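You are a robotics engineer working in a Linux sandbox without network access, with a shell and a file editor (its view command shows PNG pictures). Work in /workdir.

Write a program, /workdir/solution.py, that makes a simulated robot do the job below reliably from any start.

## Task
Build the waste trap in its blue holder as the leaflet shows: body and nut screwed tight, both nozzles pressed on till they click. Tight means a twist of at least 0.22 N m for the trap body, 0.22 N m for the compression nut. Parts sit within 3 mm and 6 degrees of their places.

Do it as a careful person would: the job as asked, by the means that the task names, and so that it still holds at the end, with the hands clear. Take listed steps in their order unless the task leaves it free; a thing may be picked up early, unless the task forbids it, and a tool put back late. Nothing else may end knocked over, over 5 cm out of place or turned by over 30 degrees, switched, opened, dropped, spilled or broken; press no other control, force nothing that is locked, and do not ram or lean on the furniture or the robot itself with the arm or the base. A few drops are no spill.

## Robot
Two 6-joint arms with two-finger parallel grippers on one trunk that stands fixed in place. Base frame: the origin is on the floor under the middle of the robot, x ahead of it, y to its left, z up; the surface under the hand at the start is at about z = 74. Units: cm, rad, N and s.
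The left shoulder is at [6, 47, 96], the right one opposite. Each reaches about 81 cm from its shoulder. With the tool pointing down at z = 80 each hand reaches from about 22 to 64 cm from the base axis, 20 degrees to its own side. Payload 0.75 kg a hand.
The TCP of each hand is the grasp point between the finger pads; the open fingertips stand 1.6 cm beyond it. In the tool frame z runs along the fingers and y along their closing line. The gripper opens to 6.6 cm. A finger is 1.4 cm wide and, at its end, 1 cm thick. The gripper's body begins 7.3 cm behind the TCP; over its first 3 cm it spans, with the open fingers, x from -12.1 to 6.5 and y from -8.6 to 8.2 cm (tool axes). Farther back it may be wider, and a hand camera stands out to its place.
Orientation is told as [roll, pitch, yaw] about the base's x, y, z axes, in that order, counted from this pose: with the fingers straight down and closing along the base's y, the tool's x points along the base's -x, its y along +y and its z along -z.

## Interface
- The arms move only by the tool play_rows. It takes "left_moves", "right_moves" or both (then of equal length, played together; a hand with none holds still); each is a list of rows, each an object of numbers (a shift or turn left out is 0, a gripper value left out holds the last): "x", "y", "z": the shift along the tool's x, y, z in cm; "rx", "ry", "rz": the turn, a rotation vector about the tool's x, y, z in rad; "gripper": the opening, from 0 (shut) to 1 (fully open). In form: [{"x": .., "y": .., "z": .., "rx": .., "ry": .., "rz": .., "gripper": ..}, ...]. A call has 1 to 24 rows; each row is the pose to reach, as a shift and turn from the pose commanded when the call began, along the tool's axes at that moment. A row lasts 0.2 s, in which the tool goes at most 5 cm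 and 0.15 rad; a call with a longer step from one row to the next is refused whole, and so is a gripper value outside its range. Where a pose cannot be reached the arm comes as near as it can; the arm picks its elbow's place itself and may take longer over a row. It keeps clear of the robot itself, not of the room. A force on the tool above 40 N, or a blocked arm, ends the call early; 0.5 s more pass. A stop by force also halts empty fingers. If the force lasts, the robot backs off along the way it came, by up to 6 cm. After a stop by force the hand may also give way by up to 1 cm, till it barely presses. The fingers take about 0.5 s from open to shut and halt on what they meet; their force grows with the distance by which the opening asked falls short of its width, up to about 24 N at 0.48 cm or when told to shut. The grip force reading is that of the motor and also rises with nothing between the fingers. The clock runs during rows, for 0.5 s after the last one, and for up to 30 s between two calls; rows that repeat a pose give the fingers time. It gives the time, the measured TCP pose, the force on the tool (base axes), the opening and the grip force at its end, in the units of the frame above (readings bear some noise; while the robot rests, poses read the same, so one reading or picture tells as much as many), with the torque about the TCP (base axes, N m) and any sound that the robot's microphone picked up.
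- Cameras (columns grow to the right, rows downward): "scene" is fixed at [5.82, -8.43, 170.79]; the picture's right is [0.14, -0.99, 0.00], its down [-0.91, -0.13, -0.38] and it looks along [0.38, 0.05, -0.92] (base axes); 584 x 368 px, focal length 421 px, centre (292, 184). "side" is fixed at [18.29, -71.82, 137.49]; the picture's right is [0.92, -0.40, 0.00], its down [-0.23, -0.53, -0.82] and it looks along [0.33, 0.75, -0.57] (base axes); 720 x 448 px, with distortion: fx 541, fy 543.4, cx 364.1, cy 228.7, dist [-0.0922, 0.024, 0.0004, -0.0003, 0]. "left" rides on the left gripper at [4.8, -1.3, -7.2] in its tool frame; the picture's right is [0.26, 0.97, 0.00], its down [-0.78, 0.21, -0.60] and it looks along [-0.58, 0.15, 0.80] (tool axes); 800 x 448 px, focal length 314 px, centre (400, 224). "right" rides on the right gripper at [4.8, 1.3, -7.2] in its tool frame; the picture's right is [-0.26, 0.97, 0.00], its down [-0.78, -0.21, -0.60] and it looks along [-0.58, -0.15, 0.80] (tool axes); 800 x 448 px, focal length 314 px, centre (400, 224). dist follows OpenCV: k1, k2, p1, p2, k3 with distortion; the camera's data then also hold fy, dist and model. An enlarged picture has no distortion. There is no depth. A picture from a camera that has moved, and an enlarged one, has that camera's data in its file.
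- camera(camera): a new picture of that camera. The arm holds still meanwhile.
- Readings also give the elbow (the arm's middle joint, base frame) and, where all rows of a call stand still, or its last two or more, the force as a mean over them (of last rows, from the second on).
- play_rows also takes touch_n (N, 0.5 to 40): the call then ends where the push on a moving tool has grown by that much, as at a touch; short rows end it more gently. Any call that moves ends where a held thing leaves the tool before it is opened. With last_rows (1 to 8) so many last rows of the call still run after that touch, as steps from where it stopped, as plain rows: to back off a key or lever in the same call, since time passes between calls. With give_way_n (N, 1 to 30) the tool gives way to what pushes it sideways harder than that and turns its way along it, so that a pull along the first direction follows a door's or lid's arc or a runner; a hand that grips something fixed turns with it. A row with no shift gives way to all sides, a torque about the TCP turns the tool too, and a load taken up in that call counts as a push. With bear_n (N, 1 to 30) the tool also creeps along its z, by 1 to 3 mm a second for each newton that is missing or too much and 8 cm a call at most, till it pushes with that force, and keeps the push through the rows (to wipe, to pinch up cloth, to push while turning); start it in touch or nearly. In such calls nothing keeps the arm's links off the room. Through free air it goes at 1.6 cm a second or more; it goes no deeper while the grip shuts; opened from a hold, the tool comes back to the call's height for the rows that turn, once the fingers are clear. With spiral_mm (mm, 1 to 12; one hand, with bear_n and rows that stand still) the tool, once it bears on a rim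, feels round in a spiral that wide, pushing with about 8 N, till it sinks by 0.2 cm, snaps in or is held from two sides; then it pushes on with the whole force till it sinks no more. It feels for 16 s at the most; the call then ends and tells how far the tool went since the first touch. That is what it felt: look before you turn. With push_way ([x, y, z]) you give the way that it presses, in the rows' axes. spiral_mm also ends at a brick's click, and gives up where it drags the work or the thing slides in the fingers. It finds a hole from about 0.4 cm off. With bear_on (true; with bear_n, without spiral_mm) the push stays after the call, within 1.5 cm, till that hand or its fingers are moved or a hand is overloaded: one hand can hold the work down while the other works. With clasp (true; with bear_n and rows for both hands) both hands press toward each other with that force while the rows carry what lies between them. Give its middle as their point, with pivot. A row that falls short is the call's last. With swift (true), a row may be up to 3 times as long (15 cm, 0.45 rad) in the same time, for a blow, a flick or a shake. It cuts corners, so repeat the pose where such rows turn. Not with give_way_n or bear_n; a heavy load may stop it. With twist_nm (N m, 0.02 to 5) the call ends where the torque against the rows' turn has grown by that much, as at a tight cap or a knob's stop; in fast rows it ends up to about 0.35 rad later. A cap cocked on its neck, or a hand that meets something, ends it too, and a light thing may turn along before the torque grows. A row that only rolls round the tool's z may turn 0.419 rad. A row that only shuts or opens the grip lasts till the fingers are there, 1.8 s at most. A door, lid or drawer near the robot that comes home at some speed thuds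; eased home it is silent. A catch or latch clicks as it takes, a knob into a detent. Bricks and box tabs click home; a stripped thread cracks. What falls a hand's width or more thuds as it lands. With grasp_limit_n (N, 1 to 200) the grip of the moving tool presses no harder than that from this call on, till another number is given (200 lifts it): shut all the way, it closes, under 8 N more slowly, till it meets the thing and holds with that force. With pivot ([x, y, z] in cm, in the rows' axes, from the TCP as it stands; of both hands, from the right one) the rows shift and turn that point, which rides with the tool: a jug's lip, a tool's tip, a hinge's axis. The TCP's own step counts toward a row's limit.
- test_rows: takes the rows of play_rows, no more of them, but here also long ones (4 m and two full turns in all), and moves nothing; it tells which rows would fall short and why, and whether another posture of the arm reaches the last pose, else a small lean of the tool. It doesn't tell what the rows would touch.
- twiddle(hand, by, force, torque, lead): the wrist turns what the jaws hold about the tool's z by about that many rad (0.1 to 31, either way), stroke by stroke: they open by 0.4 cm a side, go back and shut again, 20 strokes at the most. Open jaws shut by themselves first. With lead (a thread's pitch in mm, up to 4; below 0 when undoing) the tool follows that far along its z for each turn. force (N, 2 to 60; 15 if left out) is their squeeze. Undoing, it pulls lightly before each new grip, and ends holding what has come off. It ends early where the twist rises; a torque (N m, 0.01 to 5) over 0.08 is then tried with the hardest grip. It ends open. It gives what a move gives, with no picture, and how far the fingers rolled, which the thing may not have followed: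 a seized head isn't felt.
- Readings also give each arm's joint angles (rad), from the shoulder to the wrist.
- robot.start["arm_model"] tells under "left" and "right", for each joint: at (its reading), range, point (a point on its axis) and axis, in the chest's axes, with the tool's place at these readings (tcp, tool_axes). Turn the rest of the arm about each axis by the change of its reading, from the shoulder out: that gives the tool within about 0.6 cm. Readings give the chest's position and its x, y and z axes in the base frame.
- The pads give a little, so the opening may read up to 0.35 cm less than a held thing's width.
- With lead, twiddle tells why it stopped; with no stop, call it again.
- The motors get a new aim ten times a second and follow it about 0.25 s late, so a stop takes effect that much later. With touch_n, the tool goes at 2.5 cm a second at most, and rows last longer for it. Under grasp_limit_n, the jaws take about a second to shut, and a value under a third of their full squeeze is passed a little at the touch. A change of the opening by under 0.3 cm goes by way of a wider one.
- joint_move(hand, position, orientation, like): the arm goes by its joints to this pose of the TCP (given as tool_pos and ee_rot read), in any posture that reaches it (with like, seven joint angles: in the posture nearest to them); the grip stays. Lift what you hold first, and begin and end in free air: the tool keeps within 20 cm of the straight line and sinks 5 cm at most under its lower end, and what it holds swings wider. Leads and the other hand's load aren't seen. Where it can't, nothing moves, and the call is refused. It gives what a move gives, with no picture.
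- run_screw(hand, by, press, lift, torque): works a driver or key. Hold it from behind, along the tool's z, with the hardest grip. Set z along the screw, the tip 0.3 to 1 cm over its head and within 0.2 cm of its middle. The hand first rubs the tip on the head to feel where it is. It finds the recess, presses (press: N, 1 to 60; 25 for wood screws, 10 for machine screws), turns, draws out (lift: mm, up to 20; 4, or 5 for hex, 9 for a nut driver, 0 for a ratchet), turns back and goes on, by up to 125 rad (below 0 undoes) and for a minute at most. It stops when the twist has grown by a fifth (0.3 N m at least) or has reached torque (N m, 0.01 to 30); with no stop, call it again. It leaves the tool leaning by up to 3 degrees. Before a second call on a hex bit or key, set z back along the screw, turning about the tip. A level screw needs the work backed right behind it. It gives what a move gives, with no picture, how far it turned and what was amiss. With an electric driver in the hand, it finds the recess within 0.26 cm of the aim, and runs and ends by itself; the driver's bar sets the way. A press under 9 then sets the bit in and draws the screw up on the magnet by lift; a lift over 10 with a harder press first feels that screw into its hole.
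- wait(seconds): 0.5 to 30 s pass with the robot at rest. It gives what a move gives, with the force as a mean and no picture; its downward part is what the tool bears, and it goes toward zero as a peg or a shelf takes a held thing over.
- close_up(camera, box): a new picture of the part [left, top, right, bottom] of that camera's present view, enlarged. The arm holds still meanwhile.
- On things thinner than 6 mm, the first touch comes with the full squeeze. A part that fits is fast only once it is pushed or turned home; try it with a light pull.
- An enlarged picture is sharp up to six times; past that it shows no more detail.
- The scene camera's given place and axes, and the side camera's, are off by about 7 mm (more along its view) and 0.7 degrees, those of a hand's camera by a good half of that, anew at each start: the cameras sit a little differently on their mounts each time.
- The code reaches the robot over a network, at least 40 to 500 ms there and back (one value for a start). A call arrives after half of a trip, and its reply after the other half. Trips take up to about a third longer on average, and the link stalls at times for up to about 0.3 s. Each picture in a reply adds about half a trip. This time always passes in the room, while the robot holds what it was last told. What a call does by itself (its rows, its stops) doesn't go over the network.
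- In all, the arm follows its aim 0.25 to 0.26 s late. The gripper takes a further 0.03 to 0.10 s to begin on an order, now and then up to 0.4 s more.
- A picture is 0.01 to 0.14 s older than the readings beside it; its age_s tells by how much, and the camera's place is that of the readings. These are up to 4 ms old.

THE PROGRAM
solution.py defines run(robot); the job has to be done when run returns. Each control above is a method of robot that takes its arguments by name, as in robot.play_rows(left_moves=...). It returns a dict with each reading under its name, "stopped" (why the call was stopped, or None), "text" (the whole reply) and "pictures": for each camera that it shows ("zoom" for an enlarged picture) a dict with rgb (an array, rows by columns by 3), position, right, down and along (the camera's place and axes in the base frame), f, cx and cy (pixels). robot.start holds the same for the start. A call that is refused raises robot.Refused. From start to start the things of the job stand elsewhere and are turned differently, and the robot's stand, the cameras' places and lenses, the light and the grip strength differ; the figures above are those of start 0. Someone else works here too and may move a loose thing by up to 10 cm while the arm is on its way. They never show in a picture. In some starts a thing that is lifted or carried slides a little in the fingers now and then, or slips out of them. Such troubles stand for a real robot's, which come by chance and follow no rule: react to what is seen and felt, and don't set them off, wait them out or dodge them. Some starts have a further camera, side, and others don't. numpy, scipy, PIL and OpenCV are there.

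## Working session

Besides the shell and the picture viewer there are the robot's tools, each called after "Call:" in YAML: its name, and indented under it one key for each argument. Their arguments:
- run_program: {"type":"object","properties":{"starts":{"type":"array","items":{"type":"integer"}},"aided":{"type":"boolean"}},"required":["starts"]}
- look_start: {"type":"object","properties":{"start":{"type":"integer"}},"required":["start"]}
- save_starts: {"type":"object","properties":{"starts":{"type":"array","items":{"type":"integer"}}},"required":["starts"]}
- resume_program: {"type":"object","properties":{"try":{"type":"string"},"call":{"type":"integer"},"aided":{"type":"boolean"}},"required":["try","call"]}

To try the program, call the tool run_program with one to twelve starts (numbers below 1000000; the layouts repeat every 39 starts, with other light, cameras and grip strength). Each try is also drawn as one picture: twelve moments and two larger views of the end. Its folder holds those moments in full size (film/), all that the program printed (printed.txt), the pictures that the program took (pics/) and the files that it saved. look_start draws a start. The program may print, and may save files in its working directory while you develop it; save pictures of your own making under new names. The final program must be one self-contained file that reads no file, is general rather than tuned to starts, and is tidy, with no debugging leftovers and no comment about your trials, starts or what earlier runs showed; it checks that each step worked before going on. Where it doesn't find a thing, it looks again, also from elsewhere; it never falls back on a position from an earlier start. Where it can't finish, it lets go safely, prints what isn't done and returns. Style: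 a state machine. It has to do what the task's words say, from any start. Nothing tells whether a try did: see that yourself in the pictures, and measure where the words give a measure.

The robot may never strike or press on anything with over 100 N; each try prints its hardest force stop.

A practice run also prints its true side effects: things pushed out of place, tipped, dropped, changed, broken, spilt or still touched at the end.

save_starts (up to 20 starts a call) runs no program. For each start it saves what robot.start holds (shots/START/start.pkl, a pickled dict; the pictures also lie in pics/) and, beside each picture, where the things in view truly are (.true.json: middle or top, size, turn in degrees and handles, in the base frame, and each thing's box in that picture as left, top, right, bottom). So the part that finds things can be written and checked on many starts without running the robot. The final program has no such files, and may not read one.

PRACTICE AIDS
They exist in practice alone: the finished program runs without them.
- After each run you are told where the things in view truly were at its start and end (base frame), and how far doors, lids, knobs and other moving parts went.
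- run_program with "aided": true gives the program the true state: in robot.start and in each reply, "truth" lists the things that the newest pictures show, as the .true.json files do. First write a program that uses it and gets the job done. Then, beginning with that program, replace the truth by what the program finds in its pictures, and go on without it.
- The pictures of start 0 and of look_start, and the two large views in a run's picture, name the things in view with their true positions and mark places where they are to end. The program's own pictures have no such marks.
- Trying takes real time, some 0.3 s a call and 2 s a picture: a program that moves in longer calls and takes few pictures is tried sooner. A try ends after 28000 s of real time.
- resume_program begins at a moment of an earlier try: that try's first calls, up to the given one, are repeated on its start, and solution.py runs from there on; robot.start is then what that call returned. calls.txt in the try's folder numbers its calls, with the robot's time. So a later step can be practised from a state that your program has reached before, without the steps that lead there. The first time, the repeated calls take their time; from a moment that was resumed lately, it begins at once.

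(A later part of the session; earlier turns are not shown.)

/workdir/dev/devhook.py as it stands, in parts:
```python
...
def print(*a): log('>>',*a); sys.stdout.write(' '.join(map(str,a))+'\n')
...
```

Call:
run_program:
  starts: [368,369,370,371,372,373,374,375,376,377,378,379]
  aided: true

```text
start 368: the program ran to its end; ended at 1260 s after 528 calls; force stops 0; side effects: none; picture: runs/047_start368/film.png
truly, at the start (base frame, cm): trap bottom middle [36.0, 21.0, 76.8], turned -162.0 degrees; crumb catcher middle [30.1, 11.5, 76.5], turned -98.0 degrees; large seal middle [58.5, 11.0, 75.8], turned -90.0 degrees; cone washer middle [47.5, 22.3, 74.4], turned -167.0 degrees; inlet pipe middle [61.3, 0.2, 80.5], turned -9.0 degrees; check valve middle [39.6, -23.4, 75.4], turned 87.0 degrees; check valve middle [35.2, -25.7, 75.4], turned -29.0 degrees; inlet washer middle [62.1, 22.1, 74.6], turned 110.0 degrees; trap body middle [40.4, 9.6, 77.9], turned 37.0 degrees; compression nut middle [32.3, -13.5, 75.1], turned 141.0 degrees; hose nozzle middle [40.2, -14.5, 76.2], turned 66.0 degrees; hose nozzle middle [44.5, -21.1, 76.2], turned 91.0 degrees; white jet middle [33.7, 29.4, 74.6], turned -90.0 degrees; hub nut middle [40.0, 30.0, 74.9], turned -90.0 degrees; white jet middle [33.7, 34.1, 74.6], turned -90.0 degrees; bearing washer middle [48.0, 30.8, 75.7], turned -90.0 degrees
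truly, at the end (base frame, cm): trap bottom middle [41.5, -4.0, 78.0], turned -150.0 degrees; crumb catcher middle [41.4, -3.9, 79.8], turned -97.0 degrees; large seal middle [41.6, -4.0, 79.5], turned -105.0 degrees; cone washer middle [41.4, -3.9, 87.5], turned 178.0 degrees; inlet pipe middle [41.4, -4.0, 89.5], turned -90.0 degrees; check valve middle [41.4, 0.8, 93.1], turned 115.0 degrees; check valve middle [41.4, -8.8, 93.1], turned -45.0 degrees; inlet washer middle [41.4, -4.0, 95.1], turned 58.0 degrees; trap body middle [41.5, -5.5, 83.6], turned -89.0 degrees; compression nut middle [41.5, -4.0, 87.3], turned 13.0 degrees; hose nozzle middle [41.4, -8.8, 94.5], turned 108.0 degrees; hose nozzle middle [41.4, 0.8, 94.6], turned 149.0 degrees; orange jet middle [33.7, 43.5, 74.8], turned -90.0 degrees; orange jet middle [33.7, 38.8, 74.8], turned -90.0 degrees; white jet middle [33.7, 34.1, 74.6], turned -90.0 degrees; drain valve middle [40.0, 42.0, 75.1], turned -90.0 degrees
Setback: the bottom isn't home yet
Setback: the cone isn't home yet
Setback: the washer isn't home yet
The trap is built.

start 369: the program ran to its end; ended at 1320 s after 550 calls; force stops 0; side effects: none; picture: runs/047_start369/film.png
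truly, at the start (base frame, cm): trap bottom middle [30.4, 28.3, 76.8], turned 131.0 degrees; crumb catcher middle [40.1, 30.6, 76.5], turned -155.0 degrees; large seal middle [53.5, 21.0, 75.8], turned -90.0 degrees; cone washer middle [30.2, -8.0, 74.4], turned -29.0 degrees; inlet pipe middle [45.9, -3.8, 79.7], turned -112.0 degrees; check valve middle [34.6, -15.8, 75.4], turned -118.0 degrees; check valve middle [46.6, -18.6, 75.4], turned 67.0 degrees; inlet washer middle [33.9, 18.9, 74.6], turned -156.0 degrees; trap body middle [49.9, 31.5, 77.9], turned 146.0 degrees; compression nut middle [28.8, 3.4, 75.1], turned -10.0 degrees; hose nozzle middle [45.7, 7.0, 76.2], turned 47.0 degrees; hose nozzle middle [37.9, -10.4, 76.2], turned -118.0 degrees; cloth rail middle [34.9, -32.7, 74.7], turned -90.0 degrees; parts board middle [53.5, 6.0, 75.5], turned -90.0 degrees; white jet middle [28.7, 39.4, 74.6], turned -90.0 degrees; hub nut middle [35.0, 40.0, 74.9], turned -90.0 degrees
truly, at the end (base frame, cm): trap bottom middle [36.5, 6.0, 78.0], turned 150.0 degrees; crumb catcher middle [36.4, 6.1, 79.8], turned 171.0 degrees; large seal middle [36.5, 6.0, 79.5], turned -110.0 degrees; cone washer middle [36.5, 6.0, 87.5], turned -1.0 degrees; inlet pipe middle [36.5, 6.1, 89.5], turned -90.0 degrees; check valve middle [36.5, 1.2, 93.1], turned -86.0 degrees; check valve middle [36.4, 10.8, 93.1], turned 136.0 degrees; inlet washer middle [36.4, 6.1, 95.1], turned 158.0 degrees; trap body middle [36.5, 4.5, 83.6], turned -90.0 degrees; compression nut middle [36.5, 6.0, 87.3], turned 116.0 degrees; hose nozzle middle [36.4, 10.8, 94.5], turned -28.0 degrees; hose nozzle middle [36.4, 1.3, 94.6], turned -105.0 degrees; orange jet middle [28.7, 48.8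, 74.8], turned -90.0 degrees; white jet middle [28.7, 44.1, 74.6], turned -90.0 degrees; white jet middle [28.7, 39.4, 74.6], turned -90.0 degrees; orange jet middle [28.7, 53.5, 74.8], turned -90.0 degrees
Setback: the bottom isn't home yet
Setback: the cone isn't home yet
Setback: the washer isn't home yet
The trap is built.

start 370: the program ran to its end; ended at 1154 s after 551 calls; force stops 0; side effects: none; picture: runs/047_start370/film.png
truly, at the start (base frame, cm): trap bottom middle [33.3, 7.0, 76.8], turned -96.0 degrees; crumb catcher middle [34.3, 16.9, 76.5], turned -114.0 degrees; large seal middle [61.7, 12.1, 75.8], turned -89.0 degrees; cone washer middle [37.2, -14.1, 74.4], turned 104.0 degrees; inlet pipe middle [49.1, -18.3, 79.7], turned -178.0 degrees; check valve middle [40.5, 15.2, 75.4], turned 28.0 degrees; check valve middle [31.9, -8.8, 75.4], turned -96.0 degrees; inlet washer middle [47.8, -5.1, 74.8], turned 146.0 degrees; trap body middle [49.4, 14.4, 77.9], turned -97.0 degrees; compression nut middle [33.9, -22.9, 75.1], turned 18.0 degrees; hose nozzle middle [50.1, 2.2, 76.2], turned -56.0 degrees; hose nozzle middle [51.1, -26.1, 76.2], turned -90.0 degrees; cloth rail middle [39.9, -37.7, 74.7], turned -90.0 degrees; caddy frame middle [55.5, -41.0, 77.0], turned -93.0 degrees; white jet middle [33.7, 34.4, 74.6], turned -90.0 degrees; hub nut middle [40.0, 35.0, 74.9], turned -90.0 degrees
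truly, at the end (base frame, cm): trap bottom middle [41.5, 1.0, 78.0], turned -90.0 degrees; crumb catcher middle [41.4, 1.0, 79.8], turned -112.0 degrees; large seal middle [41.5, 1.1, 79.5], turned -103.0 degrees; cone washer middle [41.4, 1.0, 87.6], turned -139.0 degrees; inlet pipe middle [41.5, 1.0, 89.5], turned -90.0 degrees; check valve middle [41.5, -3.8, 93.1], turned -15.0 degrees; check valve middle [41.4, 5.8, 93.1], turned -130.0 degrees; inlet washer middle [41.4, 1.0, 95.1], turned 103.0 degrees; trap body middle [41.5, -0.5, 83.6], turned -89.0 degrees; compression nut middle [41.5, 1.0, 87.3], turned -139.0 degrees; hose nozzle middle [41.5, -3.7, 94.5], turned 1.0 degrees; hose nozzle middle [41.4, 5.8, 94.5], turned -14.0 degrees; orange jet middle [33.7, 43.8, 74.8], turned -90.0 degrees; orange jet middle [33.7, 48.5, 74.8], turned -90.0 degrees; white jet middle [33.7, 39.1, 74.6], turned -90.0 degrees; white jet middle [33.7, 34.4, 74.6], turned -90.0 degrees
Setback: the bottom isn't home yet
Setback: the cone isn't home yet
Setback: the washer isn't home yet
The trap is built.

start 371: the program ran to its end; ended at 1133 s after 542 calls; force stops 0; side effects: none; picture: runs/047_start371/film.png
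truly, at the start (base frame, cm): trap bottom middle [44.6, -16.9, 76.8], turned -159.0 degrees; crumb catcher middle [33.4, 17.3, 76.5], turned 118.0 degrees; large seal middle [53.5, 6.1, 75.8], turned -90.0 degrees; cone washer middle [60.6, -5.2, 74.4], turned -179.0 degrees; inlet pipe middle [58.7, -33.5, 75.9], turned 19.0 degrees; check valve middle [42.2, -32.5, 75.4], turned 1.0 degrees; check valve middle [29.8, -7.4, 75.4], turned 175.0 degrees; inlet washer middle [50.9, -2.2, 75.4], turned 52.0 degrees; trap body middle [33.4, 1.4, 77.9], turned 114.0 degrees; compression nut middle [35.4, -20.3, 75.1], turned -95.0 degrees; hose nozzle middle [34.9, -31.7, 76.2], turned -98.0 degrees; hose nozzle middle [27.4, -23.2, 76.2], turned -54.0 degrees; parts board middle [53.5, -8.9, 75.5], turned -90.0 degrees; hub nut middle [35.0, 25.0, 74.9], turned -90.0 degrees; cloth rail middle [34.9, -47.7, 74.7], turned -90.0 degrees; white jet middle [28.7, 24.4, 74.6], turned -90.0 degrees
truly, at the end (base frame, cm): trap bottom middle [36.5, -9.0, 78.0], turned -150.0 degrees; crumb catcher middle [36.6, -9.0, 79.8], turned 148.0 degrees; large seal middle [36.5, -9.0, 79.5], turned -120.0 degrees; cone washer middle [36.5, -8.9, 87.5], turned -180.0 degrees; inlet pipe middle [36.5, -8.9, 89.5], turned 88.0 degrees; check valve middle [36.4, -13.7, 93.1], turned 15.0 degrees; check valve middle [36.7, -4.1, 93.1], turned -173.0 degrees; inlet washer middle [36.6, -8.9, 95.1], turned 52.0 degrees; trap body middle [36.5, -10.5, 83.6], turned -90.0 degrees; compression nut middle [36.5, -9.0, 87.3], turned 18.0 degrees; hose nozzle middle [36.7, -4.2, 94.5], turned -71.0 degrees; hose nozzle middle [36.4, -13.7, 94.5], turned -95.0 degrees; orange jet middle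 [28.7, 38.5, 74.8], turned -90.0 degrees; orange jet middle [28.7, 33.8, 74.8], turned -90.0 degrees; drain valve middle [35.0, 37.0, 75.1], turned -90.0 degrees; cloth rail middle [34.9, -47.7, 74.7], turned -90.0 degrees
Setback: the bottom isn't home yet
Setback: the cone isn't home yet
The trap is built.

start 372: the program ran to its end; ended at 1272 s after 606 calls; force stops 0; side effects: none; picture: runs/047_start372/film.png
truly, at the start (base frame, cm): trap bottom middle [32.4, 3.4, 76.8], turned -13.0 degrees; crumb catcher middle [48.1, 9.1, 76.5], turned -108.0 degrees; large seal middle [58.5, 11.0, 75.8], turned -90.0 degrees; cone washer middle [33.1, 11.9, 74.4], turned -113.0 degrees; inlet pipe middle [51.7, -4.4, 79.7], turned -95.0 degrees; check valve middle [67.4, -18.5, 75.4], turned -13.0 degrees; check valve middle [31.9, -11.6, 75.4], turned -167.0 degrees; inlet washer middle [63.1, -4.5, 75.0], turned -174.0 degrees; trap body middle [46.4, 21.6, 77.9], turned 79.0 degrees; compression nut middle [37.6, -19.7, 75.1], turned 5.0 degrees; hose nozzle middle [45.3, -22.8, 76.2], turned -61.0 degrees; hose nozzle middle [66.0, -24.8, 76.2], turned 39.0 degrees; white jet middle [33.7, 29.4, 74.6], turned -90.0 degrees; hub nut middle [40.0, 30.0, 74.9], turned -90.0 degrees; bearing washer middle [48.0, 30.8, 75.7], turned -90.0 degrees; white jet middle [33.7, 34.1, 74.6], turned -90.0 degrees
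truly, at the end (base frame, cm): trap bottom middle [41.5, -4.0, 78.0], turned -30.0 degrees; crumb catcher middle [41.5, -3.8, 79.8], turned -122.0 degrees; large seal middle [41.5, -3.9, 79.5], turned -120.0 degrees; cone washer middle [41.5, -3.9, 87.6], turned -127.0 degrees; inlet pipe middle [41.5, -4.0, 89.5], turned -90.0 degrees; check valve middle [41.5, -8.7, 93.1], turned 22.0 degrees; check valve middle [41.4, 0.8, 93.1], turned -99.0 degrees; inlet washer middle [41.5, -3.9, 95.1], turned -117.0 degrees; trap body middle [41.5, -5.5, 83.6], turned -89.0 degrees; compression nut middle [41.5, -4.0, 87.3], turned -167.0 degrees; hose nozzle middle [41.5, -8.7, 94.6], turned -130.0 degrees; hose nozzle middle [41.4, 0.8, 94.6], turned 80.0 degrees; drain valve middle [40.0, 42.0, 75.1], turned -90.0 degrees; pump cover middle [40.0, 36.3, 74.8], turned -90.0 degrees; white jet middle [33.7, 29.4, 74.6], turned -90.0 degrees; cloth rail middle [39.9, -42.7, 74.7], turned -90.0 degrees
Setback: the bottom isn't home yet
Setback: the cone isn't home yet
Setback: the fingers don't get round the nozzle
Setback: the washer isn't home yet
The trap is built.

start 373: the program ran to its end; ended at 43 s after 30 calls; force stops 0; side effects: none; picture: runs/047_start373/film.png
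truly, at the start (base frame, cm): trap bottom middle [28.8, 6.6, 76.8], turned -74.0 degrees; crumb catcher middle [43.7, 20.7, 76.5], turned -111.0 degrees; large seal middle [53.5, 26.0, 75.8], turned -90.0 degrees; cone washer middle [59.0, 6.9, 74.6], turned -54.0 degrees; inlet pipe middle [33.9, -4.9, 79.7], turned 95.0 degrees; check valve middle [47.0, 10.3, 75.4], turned 64.0 degrees; check valve middle [27.8, -0.8, 75.4], turned -10.0 degrees; inlet washer middle [46.4, -2.0, 74.6], turned 63.0 degrees; trap body middle [38.5, 34.4, 77.9], turned 89.0 degrees; compression nut middle [50.8, -12.9, 75.1], turned -108.0 degrees; hose nozzle middle [27.2, 25.3, 76.2], turned 73.0 degrees; hose nozzle middle [26.4, -13.3, 76.2], turned 167.0 degrees; parts board middle [53.5, 11.0, 75.5], turned -90.0 degrees; cloth rail middle [34.9, -27.7, 74.7], turned -90.0 degrees; white jet middle [28.7, 44.4, 74.6], turned -90.0 degrees; hub nut middle [35.0, 45.0, 74.9], turned -90.0 degrees
truly, at the end (base frame, cm): trap bottom middle [28.8, 6.6, 76.8], turned -74.0 degrees; crumb catcher middle [43.7, 20.7, 76.5], turned -111.0 degrees; large seal middle [53.5, 26.0, 75.8], turned -90.0 degrees; cone washer middle [59.0, 6.9, 74.6], turned -54.0 degrees; inlet pipe middle [33.9, -4.9, 79.7], turned 95.0 degrees; check valve middle [47.0, 10.3, 75.4], turned 64.0 degrees; check valve middle [27.8, -0.8, 75.4], turned -10.0 degrees; inlet washer middle [46.4, -2.0, 74.6], turned 63.0 degrees; trap body middle [38.5, 34.4, 77.9], turned 89.0 degrees; compression nut middle [50.8, -12.9, 75.1], turned -108.0 degrees; hose nozzle middle [27.2, 25.3, 76.2], turned 73.0 degrees; hose nozzle middle [26.4, -13.3, 76.2], turned 167.0 degrees; white jet middle [28.7, 44.4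, 74.6], turned -90.0 degrees; white jet middle [28.7, 49.1, 74.6], turned -90.0 degrees; orange jet middle [28.7, 53.8, 74.8], turned -90.0 degrees; hub nut middle [35.0, 45.0, 74.9], turned -90.0 degrees
Setback: the holder doesn't show
Setback: the holder doesn't show
Setback: the holder doesn't show
Setback: the holder doesn't show
Setback: the holder doesn't show
Setback: the holder doesn't show
Setback: the holder doesn't show
Setback: the holder doesn't show
Setback: the holder doesn't show
Setback: the holder doesn't show
Not done: bottom, catcher, seal, body, cone, nut, pipe, valve, valve, nozzle, nozzle, washer

start 374: the program ran to its end; ended at 1425 s after 624 calls; force stops 0; side effects: none; picture: runs/047_start374/film.png
truly, at the start (base frame, cm): trap bottom middle [57.1, 36.9, 76.8], turned -67.0 degrees; crumb catcher middle [28.6, 22.6, 76.5], turned 35.0 degrees; large seal middle [53.6, 26.2, 75.8], turned -90.0 degrees; cone washer middle [44.0, 6.6, 74.4], turned 173.0 degrees; inlet pipe middle [61.7, -3.2, 78.6], turned 80.0 degrees; check valve middle [26.1, 16.0, 75.4], turned -100.0 degrees; check valve middle [45.8, 0.4, 75.4], turned -44.0 degrees; inlet washer middle [47.4, 17.4, 74.6], turned 164.0 degrees; trap body middle [42.0, 30.7, 77.9], turned -162.0 degrees; compression nut middle [34.9, -4.4, 75.1], turned -148.0 degrees; hose nozzle middle [27.2, 10.3, 76.2], turned 12.0 degrees; hose nozzle middle [53.0, -16.5, 76.2], turned 174.0 degrees; parts board middle [53.6, 11.2, 75.5], turned -90.0 degrees; hub nut middle [35.0, 45.0, 74.9], turned -90.0 degrees; white jet middle [28.7, 44.4, 74.6], turned -90.0 degrees; cloth rail middle [34.9, -27.7, 74.7], turned -90.0 degrees
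truly, at the end (base frame, cm): trap bottom middle [36.5, 11.0, 78.0], turned -90.0 degrees; crumb catcher middle [36.6, 11.1, 79.8], turned 37.0 degrees; large seal middle [36.5, 11.0, 79.5], turned -136.0 degrees; cone washer middle [36.5, 11.0, 87.5], turned 9.0 degrees; inlet pipe middle [36.5, 11.1, 89.5], turned 90.0 degrees; check valve middle [36.5, 6.3, 93.1], turned 37.0 degrees; check valve middle [36.5, 15.9, 93.1], turned -30.0 degrees; inlet washer middle [36.5, 11.1, 95.1], turned 133.0 degrees; trap body middle [36.5, 9.5, 83.6], turned -90.0 degrees; compression nut middle [36.5, 11.0, 87.3], turned 46.0 degrees; hose nozzle middle [36.5, 15.9, 94.5], turned 131.0 degrees; hose nozzle middle [36.5, 6.3, 94.5], turned -114.0 degrees; white jet middle [28.7, 44.4, 74.6], turned -90.0 degrees; white jet middle [28.7, 49.1, 74.6], turned -90.0 degrees; orange jet middle [28.7, 53.8, 74.8], turned -90.0 degrees; hub nut middle [35.0, 45.0, 74.9], turned -90.0 degrees
Setback: the bottom isn't home yet
Setback: the cone isn't home yet
Setback: the cone doesn't go in
Setback: the washer isn't home yet
The trap is built.

start 375: the program ran to its end; ended at 1358 s after 631 calls; force stops 0; side effects: none; picture: runs/047_start375/film.png
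truly, at the start (base frame, cm): trap bottom middle [34.3, 22.4, 76.8], turned -135.0 degrees; crumb catcher middle [46.2, 20.0, 76.5], turned -99.0 degrees; large seal middle [53.5, 11.0, 75.8], turned -90.0 degrees; cone washer middle [50.9, -0.8, 75.2], turned 149.0 degrees; inlet pipe middle [37.5, -22.0, 79.7], turned -119.0 degrees; check valve middle [45.5, 5.0, 75.4], turned -116.0 degrees; check valve middle [35.2, -11.1, 75.4], turned 131.0 degrees; inlet washer middle [45.9, -9.4, 74.6], turned -79.0 degrees; trap body middle [36.4, 9.9, 77.9], turned 13.0 degrees; compression nut middle [48.4, -28.5, 75.1], turned 24.0 degrees; hose nozzle middle [27.0, -3.4, 76.2], turned -140.0 degrees; hose nozzle middle [27.1, -13.0, 76.2], turned -120.0 degrees; hub nut middle [35.0, 30.0, 74.9], turned -90.0 degrees; white jet middle [28.7, 29.4, 74.6], turned -90.0 degrees; parts board middle [53.5, -4.0, 75.5], turned -90.0 degrees; bearing washer middle [43.0, 30.8, 75.7], turned -90.0 degrees
truly, at the end (base frame, cm): trap bottom middle [36.5, -4.0, 78.0], turned -29.0 degrees; crumb catcher middle [36.6, -4.1, 79.8], turned -127.0 degrees; large seal middle [36.6, -4.1, 79.5], turned -104.0 degrees; cone washer middle [36.5, -4.0, 87.6], turned 155.0 degrees; inlet pipe middle [36.5, -4.0, 89.5], turned -89.0 degrees; check valve middle [36.5, -8.8, 93.1], turned -110.0 degrees; check valve middle [36.4, 0.8, 93.1], turned -53.0 degrees; inlet washer middle [36.4, -4.0, 95.1], turned -110.0 degrees; trap body middle [36.5, -5.6, 83.6], turned -89.0 degrees; compression nut middle [36.5, -4.0, 87.3], turned -132.0 degrees; hose nozzle middle [36.4, 0.7, 94.5], turned -20.0 degrees; hose nozzle middle [36.5, -8.8, 94.5], turned 134.0 degrees; orange jet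 middle [28.7, 43.5, 74.8], turned -90.0 degrees; orange jet middle [28.7, 38.8, 74.8], turned -90.0 degrees; drain valve middle [35.0, 42.0, 75.1], turned -90.0 degrees; white jet middle [28.7, 34.1, 74.6], turned -90.0 degrees
Setback: the bottom isn't home yet
Setback: the bottom doesn't go in
Setback: the cone isn't home yet
Setback: the valve doesn't go in
Setback: the washer isn't home yet
The trap is built.

start 376: the program ran to its end; ended at 1269 s after 511 calls; force stops 0; side effects: none; picture: runs/047_start376/film.png
truly, at the start (base frame, cm): trap bottom middle [29.1, 8.2, 76.8], turned 175.0 degrees; crumb catcher middle [36.7, 18.1, 76.5], turned -92.0 degrees; large seal middle [55.2, 26.7, 75.8], turned -86.0 degrees; cone washer middle [59.0, 19.5, 75.2], turned 12.0 degrees; inlet pipe middle [45.1, 7.1, 79.7], turned -141.0 degrees; check valve middle [45.2, -19.3, 75.4], turned -104.0 degrees; check valve middle [57.5, -15.8, 75.4], turned 141.0 degrees; inlet washer middle [44.0, 29.1, 74.6], turned -14.0 degrees; trap body middle [33.1, 26.2, 77.9], turned 1.0 degrees; compression nut middle [35.2, -14.2, 75.1], turned 143.0 degrees; hose nozzle middle [31.6, -4.0, 76.2], turned 58.0 degrees; hose nozzle middle [47.2, -4.1, 76.2], turned 126.0 degrees; cloth rail middle [34.9, -32.7, 74.7], turned -90.0 degrees; caddy frame middle [50.5, -36.0, 77.0], turned -93.0 degrees; parts board middle [56.2, 11.7, 75.5], turned -86.0 degrees; white jet middle [28.7, 39.4, 74.6], turned -90.0 degrees
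truly, at the end (base frame, cm): trap bottom middle [36.5, 6.0, 78.0], turned -90.0 degrees; crumb catcher middle [36.6, 6.0, 79.8], turned -106.0 degrees; large seal middle [36.5, 6.0, 79.5], turned -117.0 degrees; cone washer middle [36.5, 6.0, 87.6], turned -20.0 degrees; inlet pipe middle [36.5, 6.1, 89.5], turned -88.0 degrees; check valve middle [36.6, 1.3, 93.1], turned -78.0 degrees; check valve middle [36.3, 10.9, 93.1], turned 167.0 degrees; inlet washer middle [36.5, 6.1, 95.1], turned -45.0 degrees; trap body middle [36.5, 4.5, 83.6], turned -89.0 degrees; compression nut middle [36.5, 6.1, 87.3], turned -43.0 degrees; hose nozzle middle [36.3, 10.9, 94.5], turned 8.0 degrees; hose nozzle middle [36.6, 1.3, 94.5], turned 126.0 degrees; white jet middle [28.7, 44.1, 74.6], turned -90.0 degrees; orange jet middle [28.7, 48.8, 74.8], turned -90.0 degrees; white jet middle [28.7, 39.4, 74.6], turned -90.0 degrees; orange jet middle [28.7, 53.5, 74.8], turned -90.0 degrees
Setback: the bottom isn't home yet
Setback: the cone isn't home yet
The trap is built.

start 377: the program ran to its end; ended at 1297 s after 550 calls; force stops 0; side effects: none; picture: runs/047_start377/film.png
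truly, at the start (base frame, cm): trap bottom middle [31.7, 2.9, 76.8], turned -38.0 degrees; crumb catcher middle [52.1, 33.2, 76.5], turned 1.0 degrees; large seal middle [58.5, 21.0, 75.8], turned -90.0 degrees; cone washer middle [52.3, 0.9, 74.4], turned -134.0 degrees; inlet pipe middle [54.6, -17.9, 79.7], turned 1.0 degrees; check valve middle [35.7, -6.5, 75.4], turned -35.0 degrees; check valve middle [32.5, -13.1, 75.4], turned -15.0 degrees; inlet washer middle [37.7, 17.2, 74.6], turned -134.0 degrees; trap body middle [42.9, 26.1, 77.9], turned -90.0 degrees; compression nut middle [47.2, -10.0, 75.1], turned -114.0 degrees; hose nozzle middle [47.3, 15.0, 76.2], turned 159.0 degrees; hose nozzle middle [39.1, -12.7, 76.2], turned -62.0 degrees; cloth rail middle [39.9, -32.7, 74.7], turned -90.0 degrees; parts board middle [58.5, 6.0, 75.5], turned -90.0 degrees; white jet middle [33.7, 39.4, 74.6], turned -90.0 degrees; hub nut middle [40.0, 40.0, 74.9], turned -90.0 degrees
truly, at the end (base frame, cm): trap bottom middle [41.5, 6.1, 78.0], turned -30.0 degrees; crumb catcher middle [41.5, 6.0, 79.8], turned -27.0 degrees; large seal middle [41.6, 6.1, 79.5], turned -106.0 degrees; cone washer middle [41.5, 6.0, 87.5], turned -91.0 degrees; inlet pipe middle [41.5, 6.1, 89.5], turned 91.0 degrees; check valve middle [41.5, 10.9, 93.1], turned -74.0 degrees; check valve middle [41.6, 1.3, 93.1], turned -26.0 degrees; inlet washer middle [41.5, 6.1, 95.1], turned -161.0 degrees; trap body middle [41.4, 4.5, 83.6], turned -92.0 degrees; compression nut middle [41.5, 6.1, 87.3], turned 110.0 degrees; hose nozzle middle [41.5, 10.8, 94.5], turned 10.0 degrees; hose nozzle middle [41.6, 1.3, 94.5], turned -46.0 degrees; white jet middle [33.7, 44.1,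 74.6], turned -90.0 degrees; orange jet middle [33.7, 48.8, 74.8], turned -90.0 degrees; white jet middle [33.7, 39.4, 74.6], turned -90.0 degrees; orange jet middle [33.7, 53.5, 74.8], turned -90.0 degrees
Setback: the bottom isn't home yet
Setback: the washer isn't home yet
The trap is built.

start 378: the program ran to its end; ended at 1259 s after 616 calls; force stops 0; side effects: none; picture: runs/047_start378/film.png
truly, at the start (base frame, cm): trap bottom middle [37.1, 13.6, 76.8], turned 155.0 degrees; crumb catcher middle [40.5, 33.3, 76.5], turned 48.0 degrees; large seal middle [63.5, 26.0, 75.8], turned -90.0 degrees; cone washer middle [54.5, 20.6, 74.4], turned 71.0 degrees; inlet pipe middle [62.6, -12.7, 79.7], turned 105.0 degrees; check valve middle [47.5, -0.7, 75.4], turned 134.0 degrees; check valve middle [45.9, -10.0, 75.4], turned -74.0 degrees; inlet washer middle [55.3, 10.9, 74.6], turned -179.0 degrees; trap body middle [52.7, 30.6, 77.9], turned -104.0 degrees; compression nut middle [36.6, -1.5, 75.1], turned -147.0 degrees; hose nozzle middle [43.2, 22.4, 76.2], turned 110.0 degrees; hose nozzle middle [50.8, -5.5, 76.2], turned -14.0 degrees; white jet middle [38.7, 44.4, 74.6], turned -90.0 degrees; hub nut middle [45.0, 45.0, 74.9], turned -90.0 degrees; cloth rail middle [44.9, -27.7, 74.7], turned -90.0 degrees; white jet middle [38.7, 49.1, 74.6], turned -90.0 degrees
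truly, at the end (base frame, cm): trap bottom middle [46.5, 11.0, 78.0], turned 150.0 degrees; crumb catcher middle [46.4, 11.1, 79.8], turned 16.0 degrees; large seal middle [46.5, 11.1, 79.5], turned -121.0 degrees; cone washer middle [46.5, 11.0, 87.5], turned 68.0 degrees; inlet pipe middle [46.5, 11.0, 89.5], turned 90.0 degrees; check valve middle [46.6, 6.3, 93.1], turned -177.0 degrees; check valve middle [46.5, 15.8, 93.1], turned -85.0 degrees; inlet washer middle [46.5, 11.0, 95.1], turned 140.0 degrees; trap body middle [46.5, 9.5, 83.6], turned -90.0 degrees; compression nut middle [46.5, 11.0, 87.3], turned 37.0 degrees; hose nozzle middle [46.5, 15.8, 94.5], turned 165.0 degrees; hose nozzle middle [46.6, 6.2, 94.5], turned 37.0 degrees; white jet middle [38.7, 44.4, 74.6], turned -90.0 degrees; white jet middle [38.7, 49.1, 74.6], turned -90.0 degrees; orange jet middle [38.7, 53.8, 74.8], turned -90.0 degrees; orange jet middle [38.7, 58.5, 74.8], turned -90.0 degrees
Setback: the bottom isn't home yet
Setback: the cone isn't home yet
Setback: the washer isn't home yet
The trap is built.

start 379: the program ran to its end; ended at 1291 s after 537 calls; force stops 0; side effects: none; picture: runs/047_start379/film.png
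truly, at the start (base frame, cm): trap bottom middle [41.8, 18.5, 76.8], turned -134.0 degrees; crumb catcher middle [35.0, 28.6, 76.5], turned -14.0 degrees; large seal middle [60.8, 21.3, 75.8], turned -92.0 degrees; cone washer middle [56.5, -2.8, 75.2], turned 115.0 degrees; inlet pipe middle [62.7, -16.1, 79.7], turned -130.0 degrees; check valve middle [50.2, -19.3, 75.4], turned 139.0 degrees; check valve middle [36.1, -19.1, 75.4], turned 62.0 degrees; inlet washer middle [48.8, -4.5, 74.6], turned -163.0 degrees; trap body middle [47.4, 29.6, 77.9], turned -107.0 degrees; compression nut middle [31.9, -8.5, 75.1], turned 141.0 degrees; hose nozzle middle [30.9, 5.8, 76.2], turned -42.0 degrees; hose nozzle middle [44.2, -11.1, 76.2], turned -2.0 degrees; cloth rail middle [39.9, -32.7, 74.7], turned -90.0 degrees; white jet middle [33.7, 39.4, 74.6], turned -90.0 degrees; hub nut middle [40.0, 40.0, 74.9], turned -90.0 degrees; white jet middle [33.7, 44.1, 74.6], turned -90.0 degrees
truly, at the end (base frame, cm): trap bottom middle [41.5, 6.0, 78.0], turned -150.0 degrees; crumb catcher middle [41.4, 6.0, 79.8], turned -29.0 degrees; large seal middle [41.6, 6.0, 79.5], turned -141.0 degrees; cone washer middle [41.6, 6.1, 87.5], turned 157.0 degrees; inlet pipe middle [41.5, 6.1, 89.5], turned -90.0 degrees; check valve middle [41.5, 1.3, 93.1], turned 167.0 degrees; check valve middle [41.5, 10.9, 93.1], turned -14.0 degrees; inlet washer middle [41.5, 6.1, 95.1], turned 179.0 degrees; trap body middle [41.5, 4.5, 83.6], turned -89.0 degrees; compression nut middle [41.5, 6.0, 87.3], turned -35.0 degrees; hose nozzle middle [41.5, 10.9, 94.5], turned 119.0 degrees; hose nozzle middle [41.4, 1.3, 94.5], turned 12.0 degrees; white jet middle [33.7, 44.1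, 74.6], turned -90.0 degrees; white jet middle [33.7, 39.4, 74.6], turned -90.0 degrees; pump cover middle [40.0, 46.3, 74.8], turned -90.0 degrees; hub nut middle [40.0, 40.0, 74.9], turned -90.0 degrees
Setback: the bottom isn't home yet
Setback: the cone isn't home yet
Setback: the washer isn't home yet
The trap is built.
```

```bash
cd /workdir; ls runs/047_start373/pics | head -5; python3 -c "
import cv2
i=cv2.imread('runs/047_start373/pics/003_scene.png'); print(i.shape); cv2.imwrite('/tmp/m.png',cv2.resize(i,None,fx=2.4,fy=2.4,interpolation=cv2.INTER_CUBIC))"; cat runs/047_start373/pics/003_scene.json; cat dev/p5_find.py
```

```text
000_left.json
000_left.png
000_right.json
000_right.png
000_scene.json
# ---------------------------------------------------------------- finding things in pictures

# The turn after which a thing looks the same again; round things have none.
PERIOD = {"holder": np.pi, "board": 2 * np.pi, "leaflet": 2 * np.pi, "bottom": np.pi / 3, "body": 2 * np.pi,
          "pipe": np.pi}
FURNITURE = ("holder", "board", "leaflet")
RINGS = ("seal", "cone", "washer")
FALLEN = 0.64


class Thing(Frame):
    """One thing of the job: loose on the table, riding in a hand, or built in."""

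    def __init__(self, name, local, parent=None):
        super().__init__(local, parent, SHAPES[name])
        self.name, self.paint, self.built, self.sure = name, self.solid.pieces[0].paint, False, False

    @property
    def middle(self):
        return carry(self.T, self.solid.middle)

    def loosen(self, frame, deviations):
        """Sets how far a fit may shift and turn the thing, along and about the axes of that frame."""
        carried = adjoint(inverse(self.T) @ frame) * deviations
        carried[5] *= 1.0 if self.name in PERIOD else 0.02
        self.believe(carried @ carried.T)

    def doubt(self, across, height, tilt, turn):
        """Loosens the thing about the point on which it rests."""
        T = self.T
        if lean(T) > 0.1:
            height, tilt = max(height, min(across / 3, 0.3)), max(tilt, turn)
        foot = np.r_[carry(T, self.solid.middle * UP)[:2], carry(T, self.solid.corners)[:, 2].min()]
        self.loosen(pose(foot), [across, across, height, tilt, tilt, turn])

    def surface(self, eye):
        """Brings a leaning thing that a fit has sunk into the table back up, along the line of sight."""
        ray, sunk = self.middle - eye, TABLE - carry(self.T, self.solid.corners)[:, 2].min()
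        if lean(self.T) > 0.1 and sunk > 0:
            self.local = shifted(self.local, ray * sunk / min(ray[2], -3.0))

    def trust(self):
        """Leaves a fit little freedom with a loose thing, less with a built one, and none with the rest."""
        if self.built:
            self.doubt(0.03, 0.01, 0.003, 0.01)
        elif self.name == "holder" or self.parent:
            self.believe(None)
        else:
            self.doubt(0.1, 0.01, 0.002, 0.01)


def attitudes(name, tumbled=False):
    """The orientations in which a thing may rest, each with a handicap for being unusual.

    One that has tumbled may lean on something, and is about as likely in one attitude as in another."""
    if name in FURNITURE:
        turns = np.arange(-0.24, 0.25, 0.06)
        return [(rot_z(a + b), 0.03 * b) for a in turns for b in ((0, np.pi) if name == "board" else (0,))]
    upright = [rot_z(a) for a in np.arange(0, PERIOD.get(name, 0.1), np.pi / 12)]
    tilts = [] if name in RINGS else [0.9, np.pi / 2] if name == "pipe" else [np.pi / 2]
    tilts += [0.5, 1.05, 2.1, 2.6] * tumbled
    rolls = {"body": (0, np.pi), "bottom": (0, np.pi / 6)}.get(name, (0,))
    fallen = [rot_z(a) @ rot_x(tilt) @ rot_z(roll) for tilt in tilts for roll in rolls
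              for a in np.arange(20) * np.pi / 10]
    inverted = [R @ rot_x(np.pi) for R in upright if name in ("bottom", "body", "cone", "nut", "washer")]
    handicaps = (0.0, 0.03, 0.02) if tumbled else (0.0, 0.08, 0.15)
    return [(R, handicap) for group, handicap in zip((upright, fallen, inverted), handicaps) for R in group]


def support_height(points, room):
    """The height of the table, or of the board or holder on it, under each point."""
    heights = np.full(len(points), TABLE)
    for thing in room:
        if thing.name in ("holder", "board"):
            local = carry(inverse(thing.T), points)
            for piece in (piece for piece in thing.solid.pieces if isinstance(piece, Block)):
                low, high = piece.corners.min(axis=0), piece.corners.max(axis=0)
                over = ((local[:, :2] > low[:2]) & (local[:, :2] < high[:2])).all(axis=1)
                heights[over] = np.maximum(heights[over], TABLE + high[2])
    return heights


def dropped(name, T, room=()):
    """The pose T moved up or down till the thing rests on what is under it."""
    points = carry(T, SHAPES[name].corners)
    return shifted(T, UP * (support_height(points, room) - points[:, 2]).max())


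def cover(view, things):
    """The pixels that the things hide."""
    hidden = np.zeros(view.size[::-1], np.uint8)
    for thing in things:
        for piece in thing.solid.pieces:
            pixels = view.project(carry(thing.T, piece.corners)).clip(-1e4, 1e4)
            cv2.fillConvexPoly(hidden, cv2.convexHull(pixels.round().astype(np.int32)), 1)
    return hidden


def spots(view, image, solid, low, high):
    """Places over a stretch of the table where the image shows a blot of the solid's size, best first."""
    blur = 0.35 * np.prod(np.ptp(solid.corners, axis=0)[:2]) ** 0.5
    step, margin = blur / 5, 3 * blur
    x, y = np.meshgrid(*(np.arange(a - margin, b + margin, step) for a, b in zip(low, high)))
    grid = np.stack([x, y, np.full(x.shape, TABLE + solid.middle[2])], axis=-1)
    pixels = view.project(grid)
    seen = lookup(image, pixels)[..., 0] * view.holds(pixels, 0)
    blot = cv2.GaussianBlur(seen, (0, 0), 5) - 0.7 * cv2.GaussianBlur(seen, (0, 0), 12)
    peak = (blot == ndimage.maximum_filter(blot, 11)) & (blot > 0.02)
    peak &= ((grid[..., :2] > low) & (grid[..., :2] < high)).all(axis=-1)
    return grid[peak][np.argsort(-blot[peak])]


def grain(image, floor):
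    """The direction of an image's edges as a doubled angle, of full length where they are clear."""
    dx, dy = (cv2.Sobel(np.float32(image), -1, *way, scale=0.25).reshape(*image.shape[:2], -1)
              for way in ((1, 0), (0, 1)))
    power = (dx * dx + dy * dy).sum(axis=2) + floor ** 2
    return (dx * dx - dy * dy).sum(axis=2) / power, 2 * (dx * dy).sum(axis=2) / power


def matches(view, image, name, spot, tumbled):
    """Scores the thing's silhouette in each attitude near a spot: (score, handicap, pose), best first."""
    solid, eye = SHAPES[name], view.camera.T[:3, 3]
    step = np.clip(solid.radius / 20, 0.1, 0.5)
    half, slack = int(solid.radius / step) + 4, int(0.7 * solid.radius / step) + 2
    grid = np.mgrid[-half - slack:half + slack + 1, -half - slack:half + slack + 1].transpose(1, 2, 0)
    grid = spot + step * grid @ swing(UP, spot - eye).T[:2]
    pixels = view.project(grid)
    seen, edges = lookup(image, pixels)[..., 0] * view.holds(pixels, 0), grain(lookup(view.rgb, pixels), 25)
    rays, found = unit(grid[slack:-slack, slack:-slack] - eye).reshape(-1, 3), []
    for R, handicap in attitudes(name, tumbled):
        T = pose(spot - R @ solid.middle, R)
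        inside = np.uint8(cast([(solid, T)], eye, rays)[3] == 0).reshape(2 * half + 1, -1)
        around, rim = cv2.dilate(inside, np.ones((7, 7), np.uint8)) - inside, grain(inside, 0.3)
        kernels = [inside / inside.sum() - around / around.sum(), *(rim / np.hypot(*rim).sum())]
        score = sum(cv2.matchTemplate(layer, np.float32(kernel), cv2.TM_CCORR)
                    for layer, kernel in zip([seen, *edges], kernels)) / 2
        row, column = np.unravel_index(score.argmax(), score.shape)
        ray = grid[row + half, column + half] - eye
        place = eye + ray * (carry(dropped(name, T), solid.middle)[2] - eye[2]) / ray[2]
        found.append((score.max() - handicap, handicap, pose(place - R @ solid.middle, R)))
    return sorted(found, key=lambda match: -match[0])


def agreement(view, thing, room):
    """From 0 to 1: how much of the thing's outline the view bears out."""
    if not len(outline := Outline(view, thing, room, 4.0)):
        return 0.0
    outline.search(3)
    return outline.misfit(2.5)[1].sum() / (len(outline) + 3)


def hexagon_turn(view, bottom, room):
    """By how much the trap bottom must be turned for the edges of its shaded hexagon to lie on those seen."""
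    start, turns, scores = bottom.local, np.radians(np.arange(-30, 30, 2)), []
    for turn in turns:
        bottom.local = start @ pose(R=rot_z(turn))
        outline = Outline(view, bottom, room, 2.0)
        low = np.flatnonzero(outline.points[:, 2] < 1.9)
        if len(low) < 10:
            break
        line = outline.pixels[low, None] + np.arange(-2, 2.1, 0.5)[:, None] * outline.across[low, None]
        light = lookup(view.shade, line)[..., 0]
        scores.append(np.sqrt(np.abs(light[:, 4:] - light[:, :-4]).max(axis=1)).mean())
    bottom.local = start
    return turns[np.argmax(scores)] if len(scores) == len(turns) else 0.0


def seat(view, name, T, room):
    """A thing fitted to the view from a rough pose, resting on what lies under it."""
    ray = carry(T, SHAPES[name].middle) - view.camera.T[:3, 3]
    if name not in FURNITURE:
        T = shifted(T, ray * (dropped(name, T, room)[2, 3] - T[2, 3]) / ray[2])
    thing = Thing(name, T)
    thing.doubt(2.0, *((0.01, 0.001) if name in FURNITURE else (0.2, 0.02)), 0.15)
    widest = max(0.12 * thing.solid.radius * view.f / np.linalg.norm(ray), 5)
    fit([view], [thing], room + [thing], np.geomspace(widest, 2, 3 if widest < 8 else 5), [thing])
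    return thing


def find(view, name, low, high, room, tumbled=False, places=6):
    """The likeliest thing of that name over a stretch of the table, and its merit from 0 to 1."""
    solid, best = SHAPES[name], (0.0, None)
    paint = solid.pieces[0].paint
    image = view.map(paint) * (1 - cover(view, [thing for thing in room if thing.paint == paint]))
    middle = np.array([*np.add(low, high) / 2, TABLE + solid.middle[2]])
    for spot in [middle] if name in ("board", "leaflet") else spots(view, image, solid, low, high)[:places]:
        tried = []
        for score, handicap, T in matches(view, image, name, spot, tumbled):
            if len(tried) == (10 if tumbled else 3) or score < max(best[0] - 0.2, 0.1):
                break
            if not any(T[:3, 2] @ R[:, 2] > 0.8 and (name != "board" or T[:3, 0] @ R[:, 0] > 0) for R in tried):
                tried.append(T[:3, :3])
                thing = seat(view, name, T, room)
                merit = (score + agreement(view, thing, room + [thing]) - handicap) / 2
                best = max(best, (merit, thing), key=lambda result: result[0])
        if best[0] > 0.62:
            break
    return best


def mosaic(whole, tiles):
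    """A picture enlarged, with sharp tiles laid into it at its own brightness."""
    zoom = round(tiles[0]["f"] / whole["f"])
    rgb = cv2.resize(np.float32(whole["rgb"]), None, fx=zoom, fy=zoom, interpolation=cv2.INTER_LINEAR)
    joined = dict(whole, rgb=rgb, **{key: zoom * whole[key] for key in ("f", "cx", "cy")})
    for tile in tiles:
        k = joined["f"] / tile["f"]
        onto = np.array([[k, 0, joined["cx"] - 0.5 - k * (tile["cx"] - 0.5)],
                         [0, k, joined["cy"] - 0.5 - k * (tile["cy"] - 0.5)]])
        laid = cv2.warpAffine(np.float32(tile["rgb"]), onto, rgb.shape[1::-1], borderValue=(-1e6,) * 3)
        there = laid[..., 0] >= 0
        rgb[there] = laid[there] * np.median((rgb[there] + 1) / (laid[there] + 1))
    return joined


def mat_gains(picture, camera, points, hiders=()):
    """The gains that give the brown mat its usual colour in a picture, from points that mostly lie on it."""
    view = View(picture, camera)
    pixels = view.project(points)
    hidden = cv2.dilate(cover(view, hiders), np.ones((15, 15), np.uint8))
    colours = lookup(view.rgb, pixels[view.holds(pixels) & (lookup(hidden, pixels)[:, 0] == 0)])
    shade = shades(colours) / [0.15, 0.015, 0.01]
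    alike = (((shade[:, None] - shade) ** 2).sum(axis=2) < 1) & (colours.mean(axis=1) > 55)
    return MAT_COLOUR / colours[alike[alike.sum(axis=1).argmax()]].mean(axis=0)


def spread_points(low, high, gap):
    return np.array([(x, y, TABLE) for x in np.arange(low[0], high[0], gap)
                     for y in np.arange(low[1], high[1], gap)])

[ WARN:0@0.011] global loadsave.cpp:275 findDecoder imread_('runs/047_start373/pics/003_scene.png'): can't open/read file: check file path/integrity
Traceback (most recent call last):
  File "<string>", line 3, in <module>
    i=cv2.imread('runs/047_start373/pics/003_scene.png'); print(i.shape); cv2.imwrite('/tmp/m.png',cv2.resize(i,None,fx=2.4,fy=2.4,interpolation=cv2.INTER_CUBIC))
                                                                ^^^^^^^
AttributeError: 'NoneType' object has no attribute 'shape'
cat: runs/047_start373/pics/003_scene.json: No such file or directory
```

View /tmp/m.png

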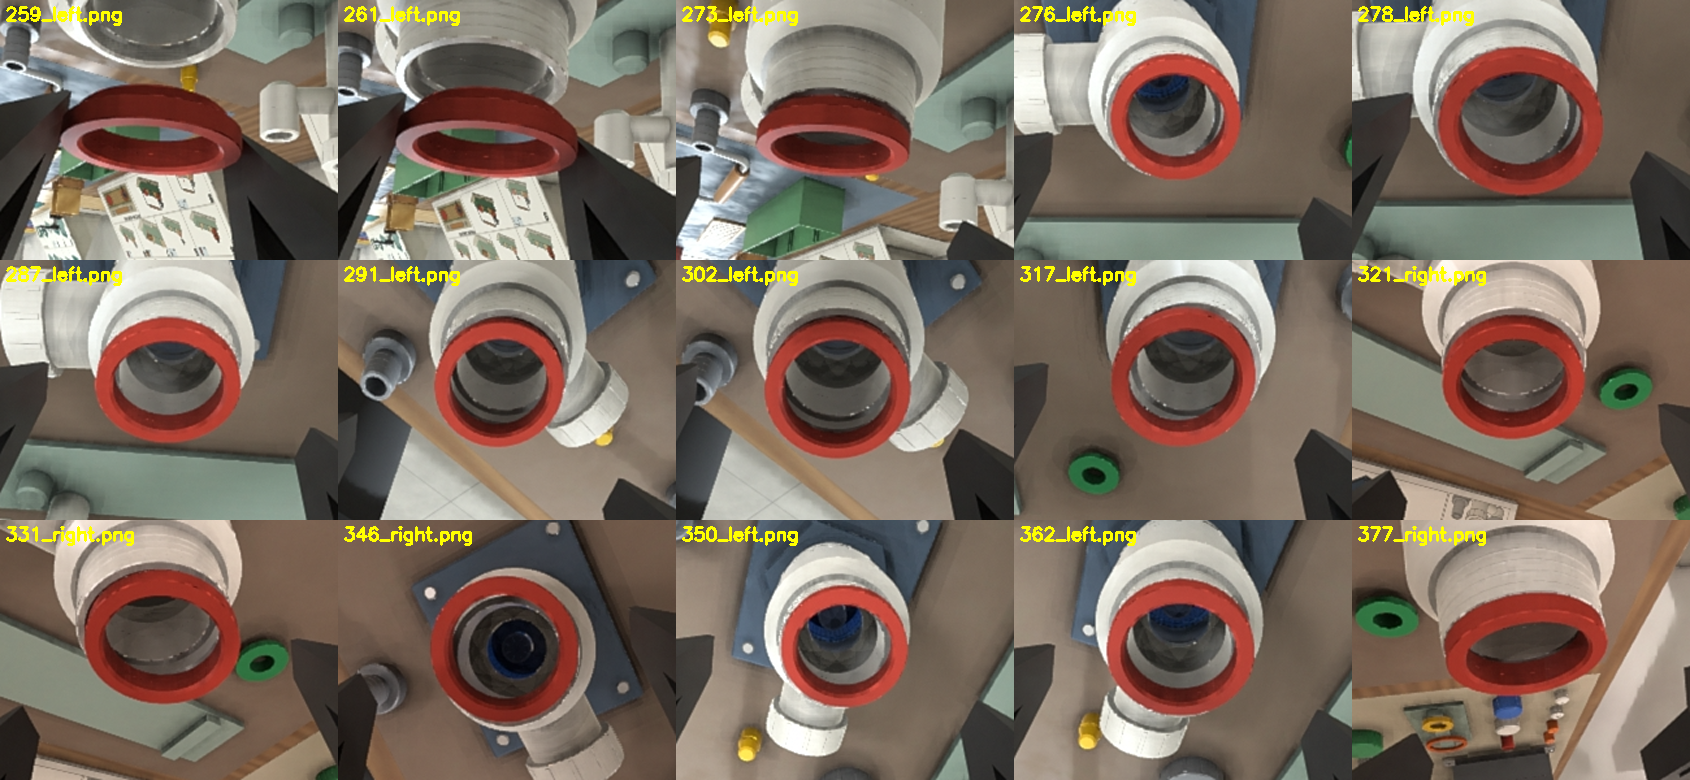

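```bash
cd /workdir; ls runs/047_start373/pics | tr '\n' ' '; f=$(ls runs/047_start373/pics/*scene.png | sed -n 2p); python3 -c "
import cv2
i=cv2.imread('$f'); print(i.shape); cv2.imwrite('/tmp/m.png',cv2.resize(i,None,fx=2.4,fy=2.4,interpolation=cv2.INTER_CUBIC))"; cat ${f%.png}.json; ls shots | tr '\n' ' '; ls dev
```

```text
000_left.json 000_left.png 000_right.json 000_right.png 000_scene.json 000_scene.png 000_side.json 000_side.png 004_scene.json 004_scene.png 007_scene.json 007_scene.png 010_scene.json 010_scene.png 013_scene.json 013_scene.png 016_scene.json 016_scene.png 019_scene.json 019_scene.png 022_scene.json 022_scene.png 025_scene.json 025_scene.png 028_scene.json 028_scene.png 031_scene.json 031_scene.png (368, 584, 3)
{"position": [10.7, 75.58, 138.85], "right": [-0.9395, -0.3427, 0.0], "down": [-0.2033, 0.5573, -0.805], "along": [0.2758, -0.7563, -0.5932], "f": 497.6, "cx": 292.0, "cy": 184.0, "age_s": 0.034}0 1 10 11 12 13 14 15 16 17 18 19 2 20 21 22 23 24 25 26 27 28 29 3 30 31 32 33 34 35 36 4 5 6 7 8 9 P.json
ba.py
bak
br.sh
ck.py
d2.sh
data.py
devhook.py
dry.py
ed.py
exp1.py
gen.py
gen2.py
kin.py
lg.sh
lib.py
mk.sh
mont.py
mv.py
nt.py
old
p0_head.py
p1_solid.py
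p2_fit.py
p3_steps.py
p4_shapes.py
p5_find.py
p6_linkage.py
p7_arm.py
p8_room.py
p9_plan.py
pa_wrench.py
pb_job.py
plantest.py
pt.sh
pv.py
r27.py
replay.py
rooms
rt.py
sh.py
shapes0.py
show.py
smoke.py
sq.py
t1.py
t2.py
t3.py
t4.py
tr.py
viz.py
why.py
xlib.py
```

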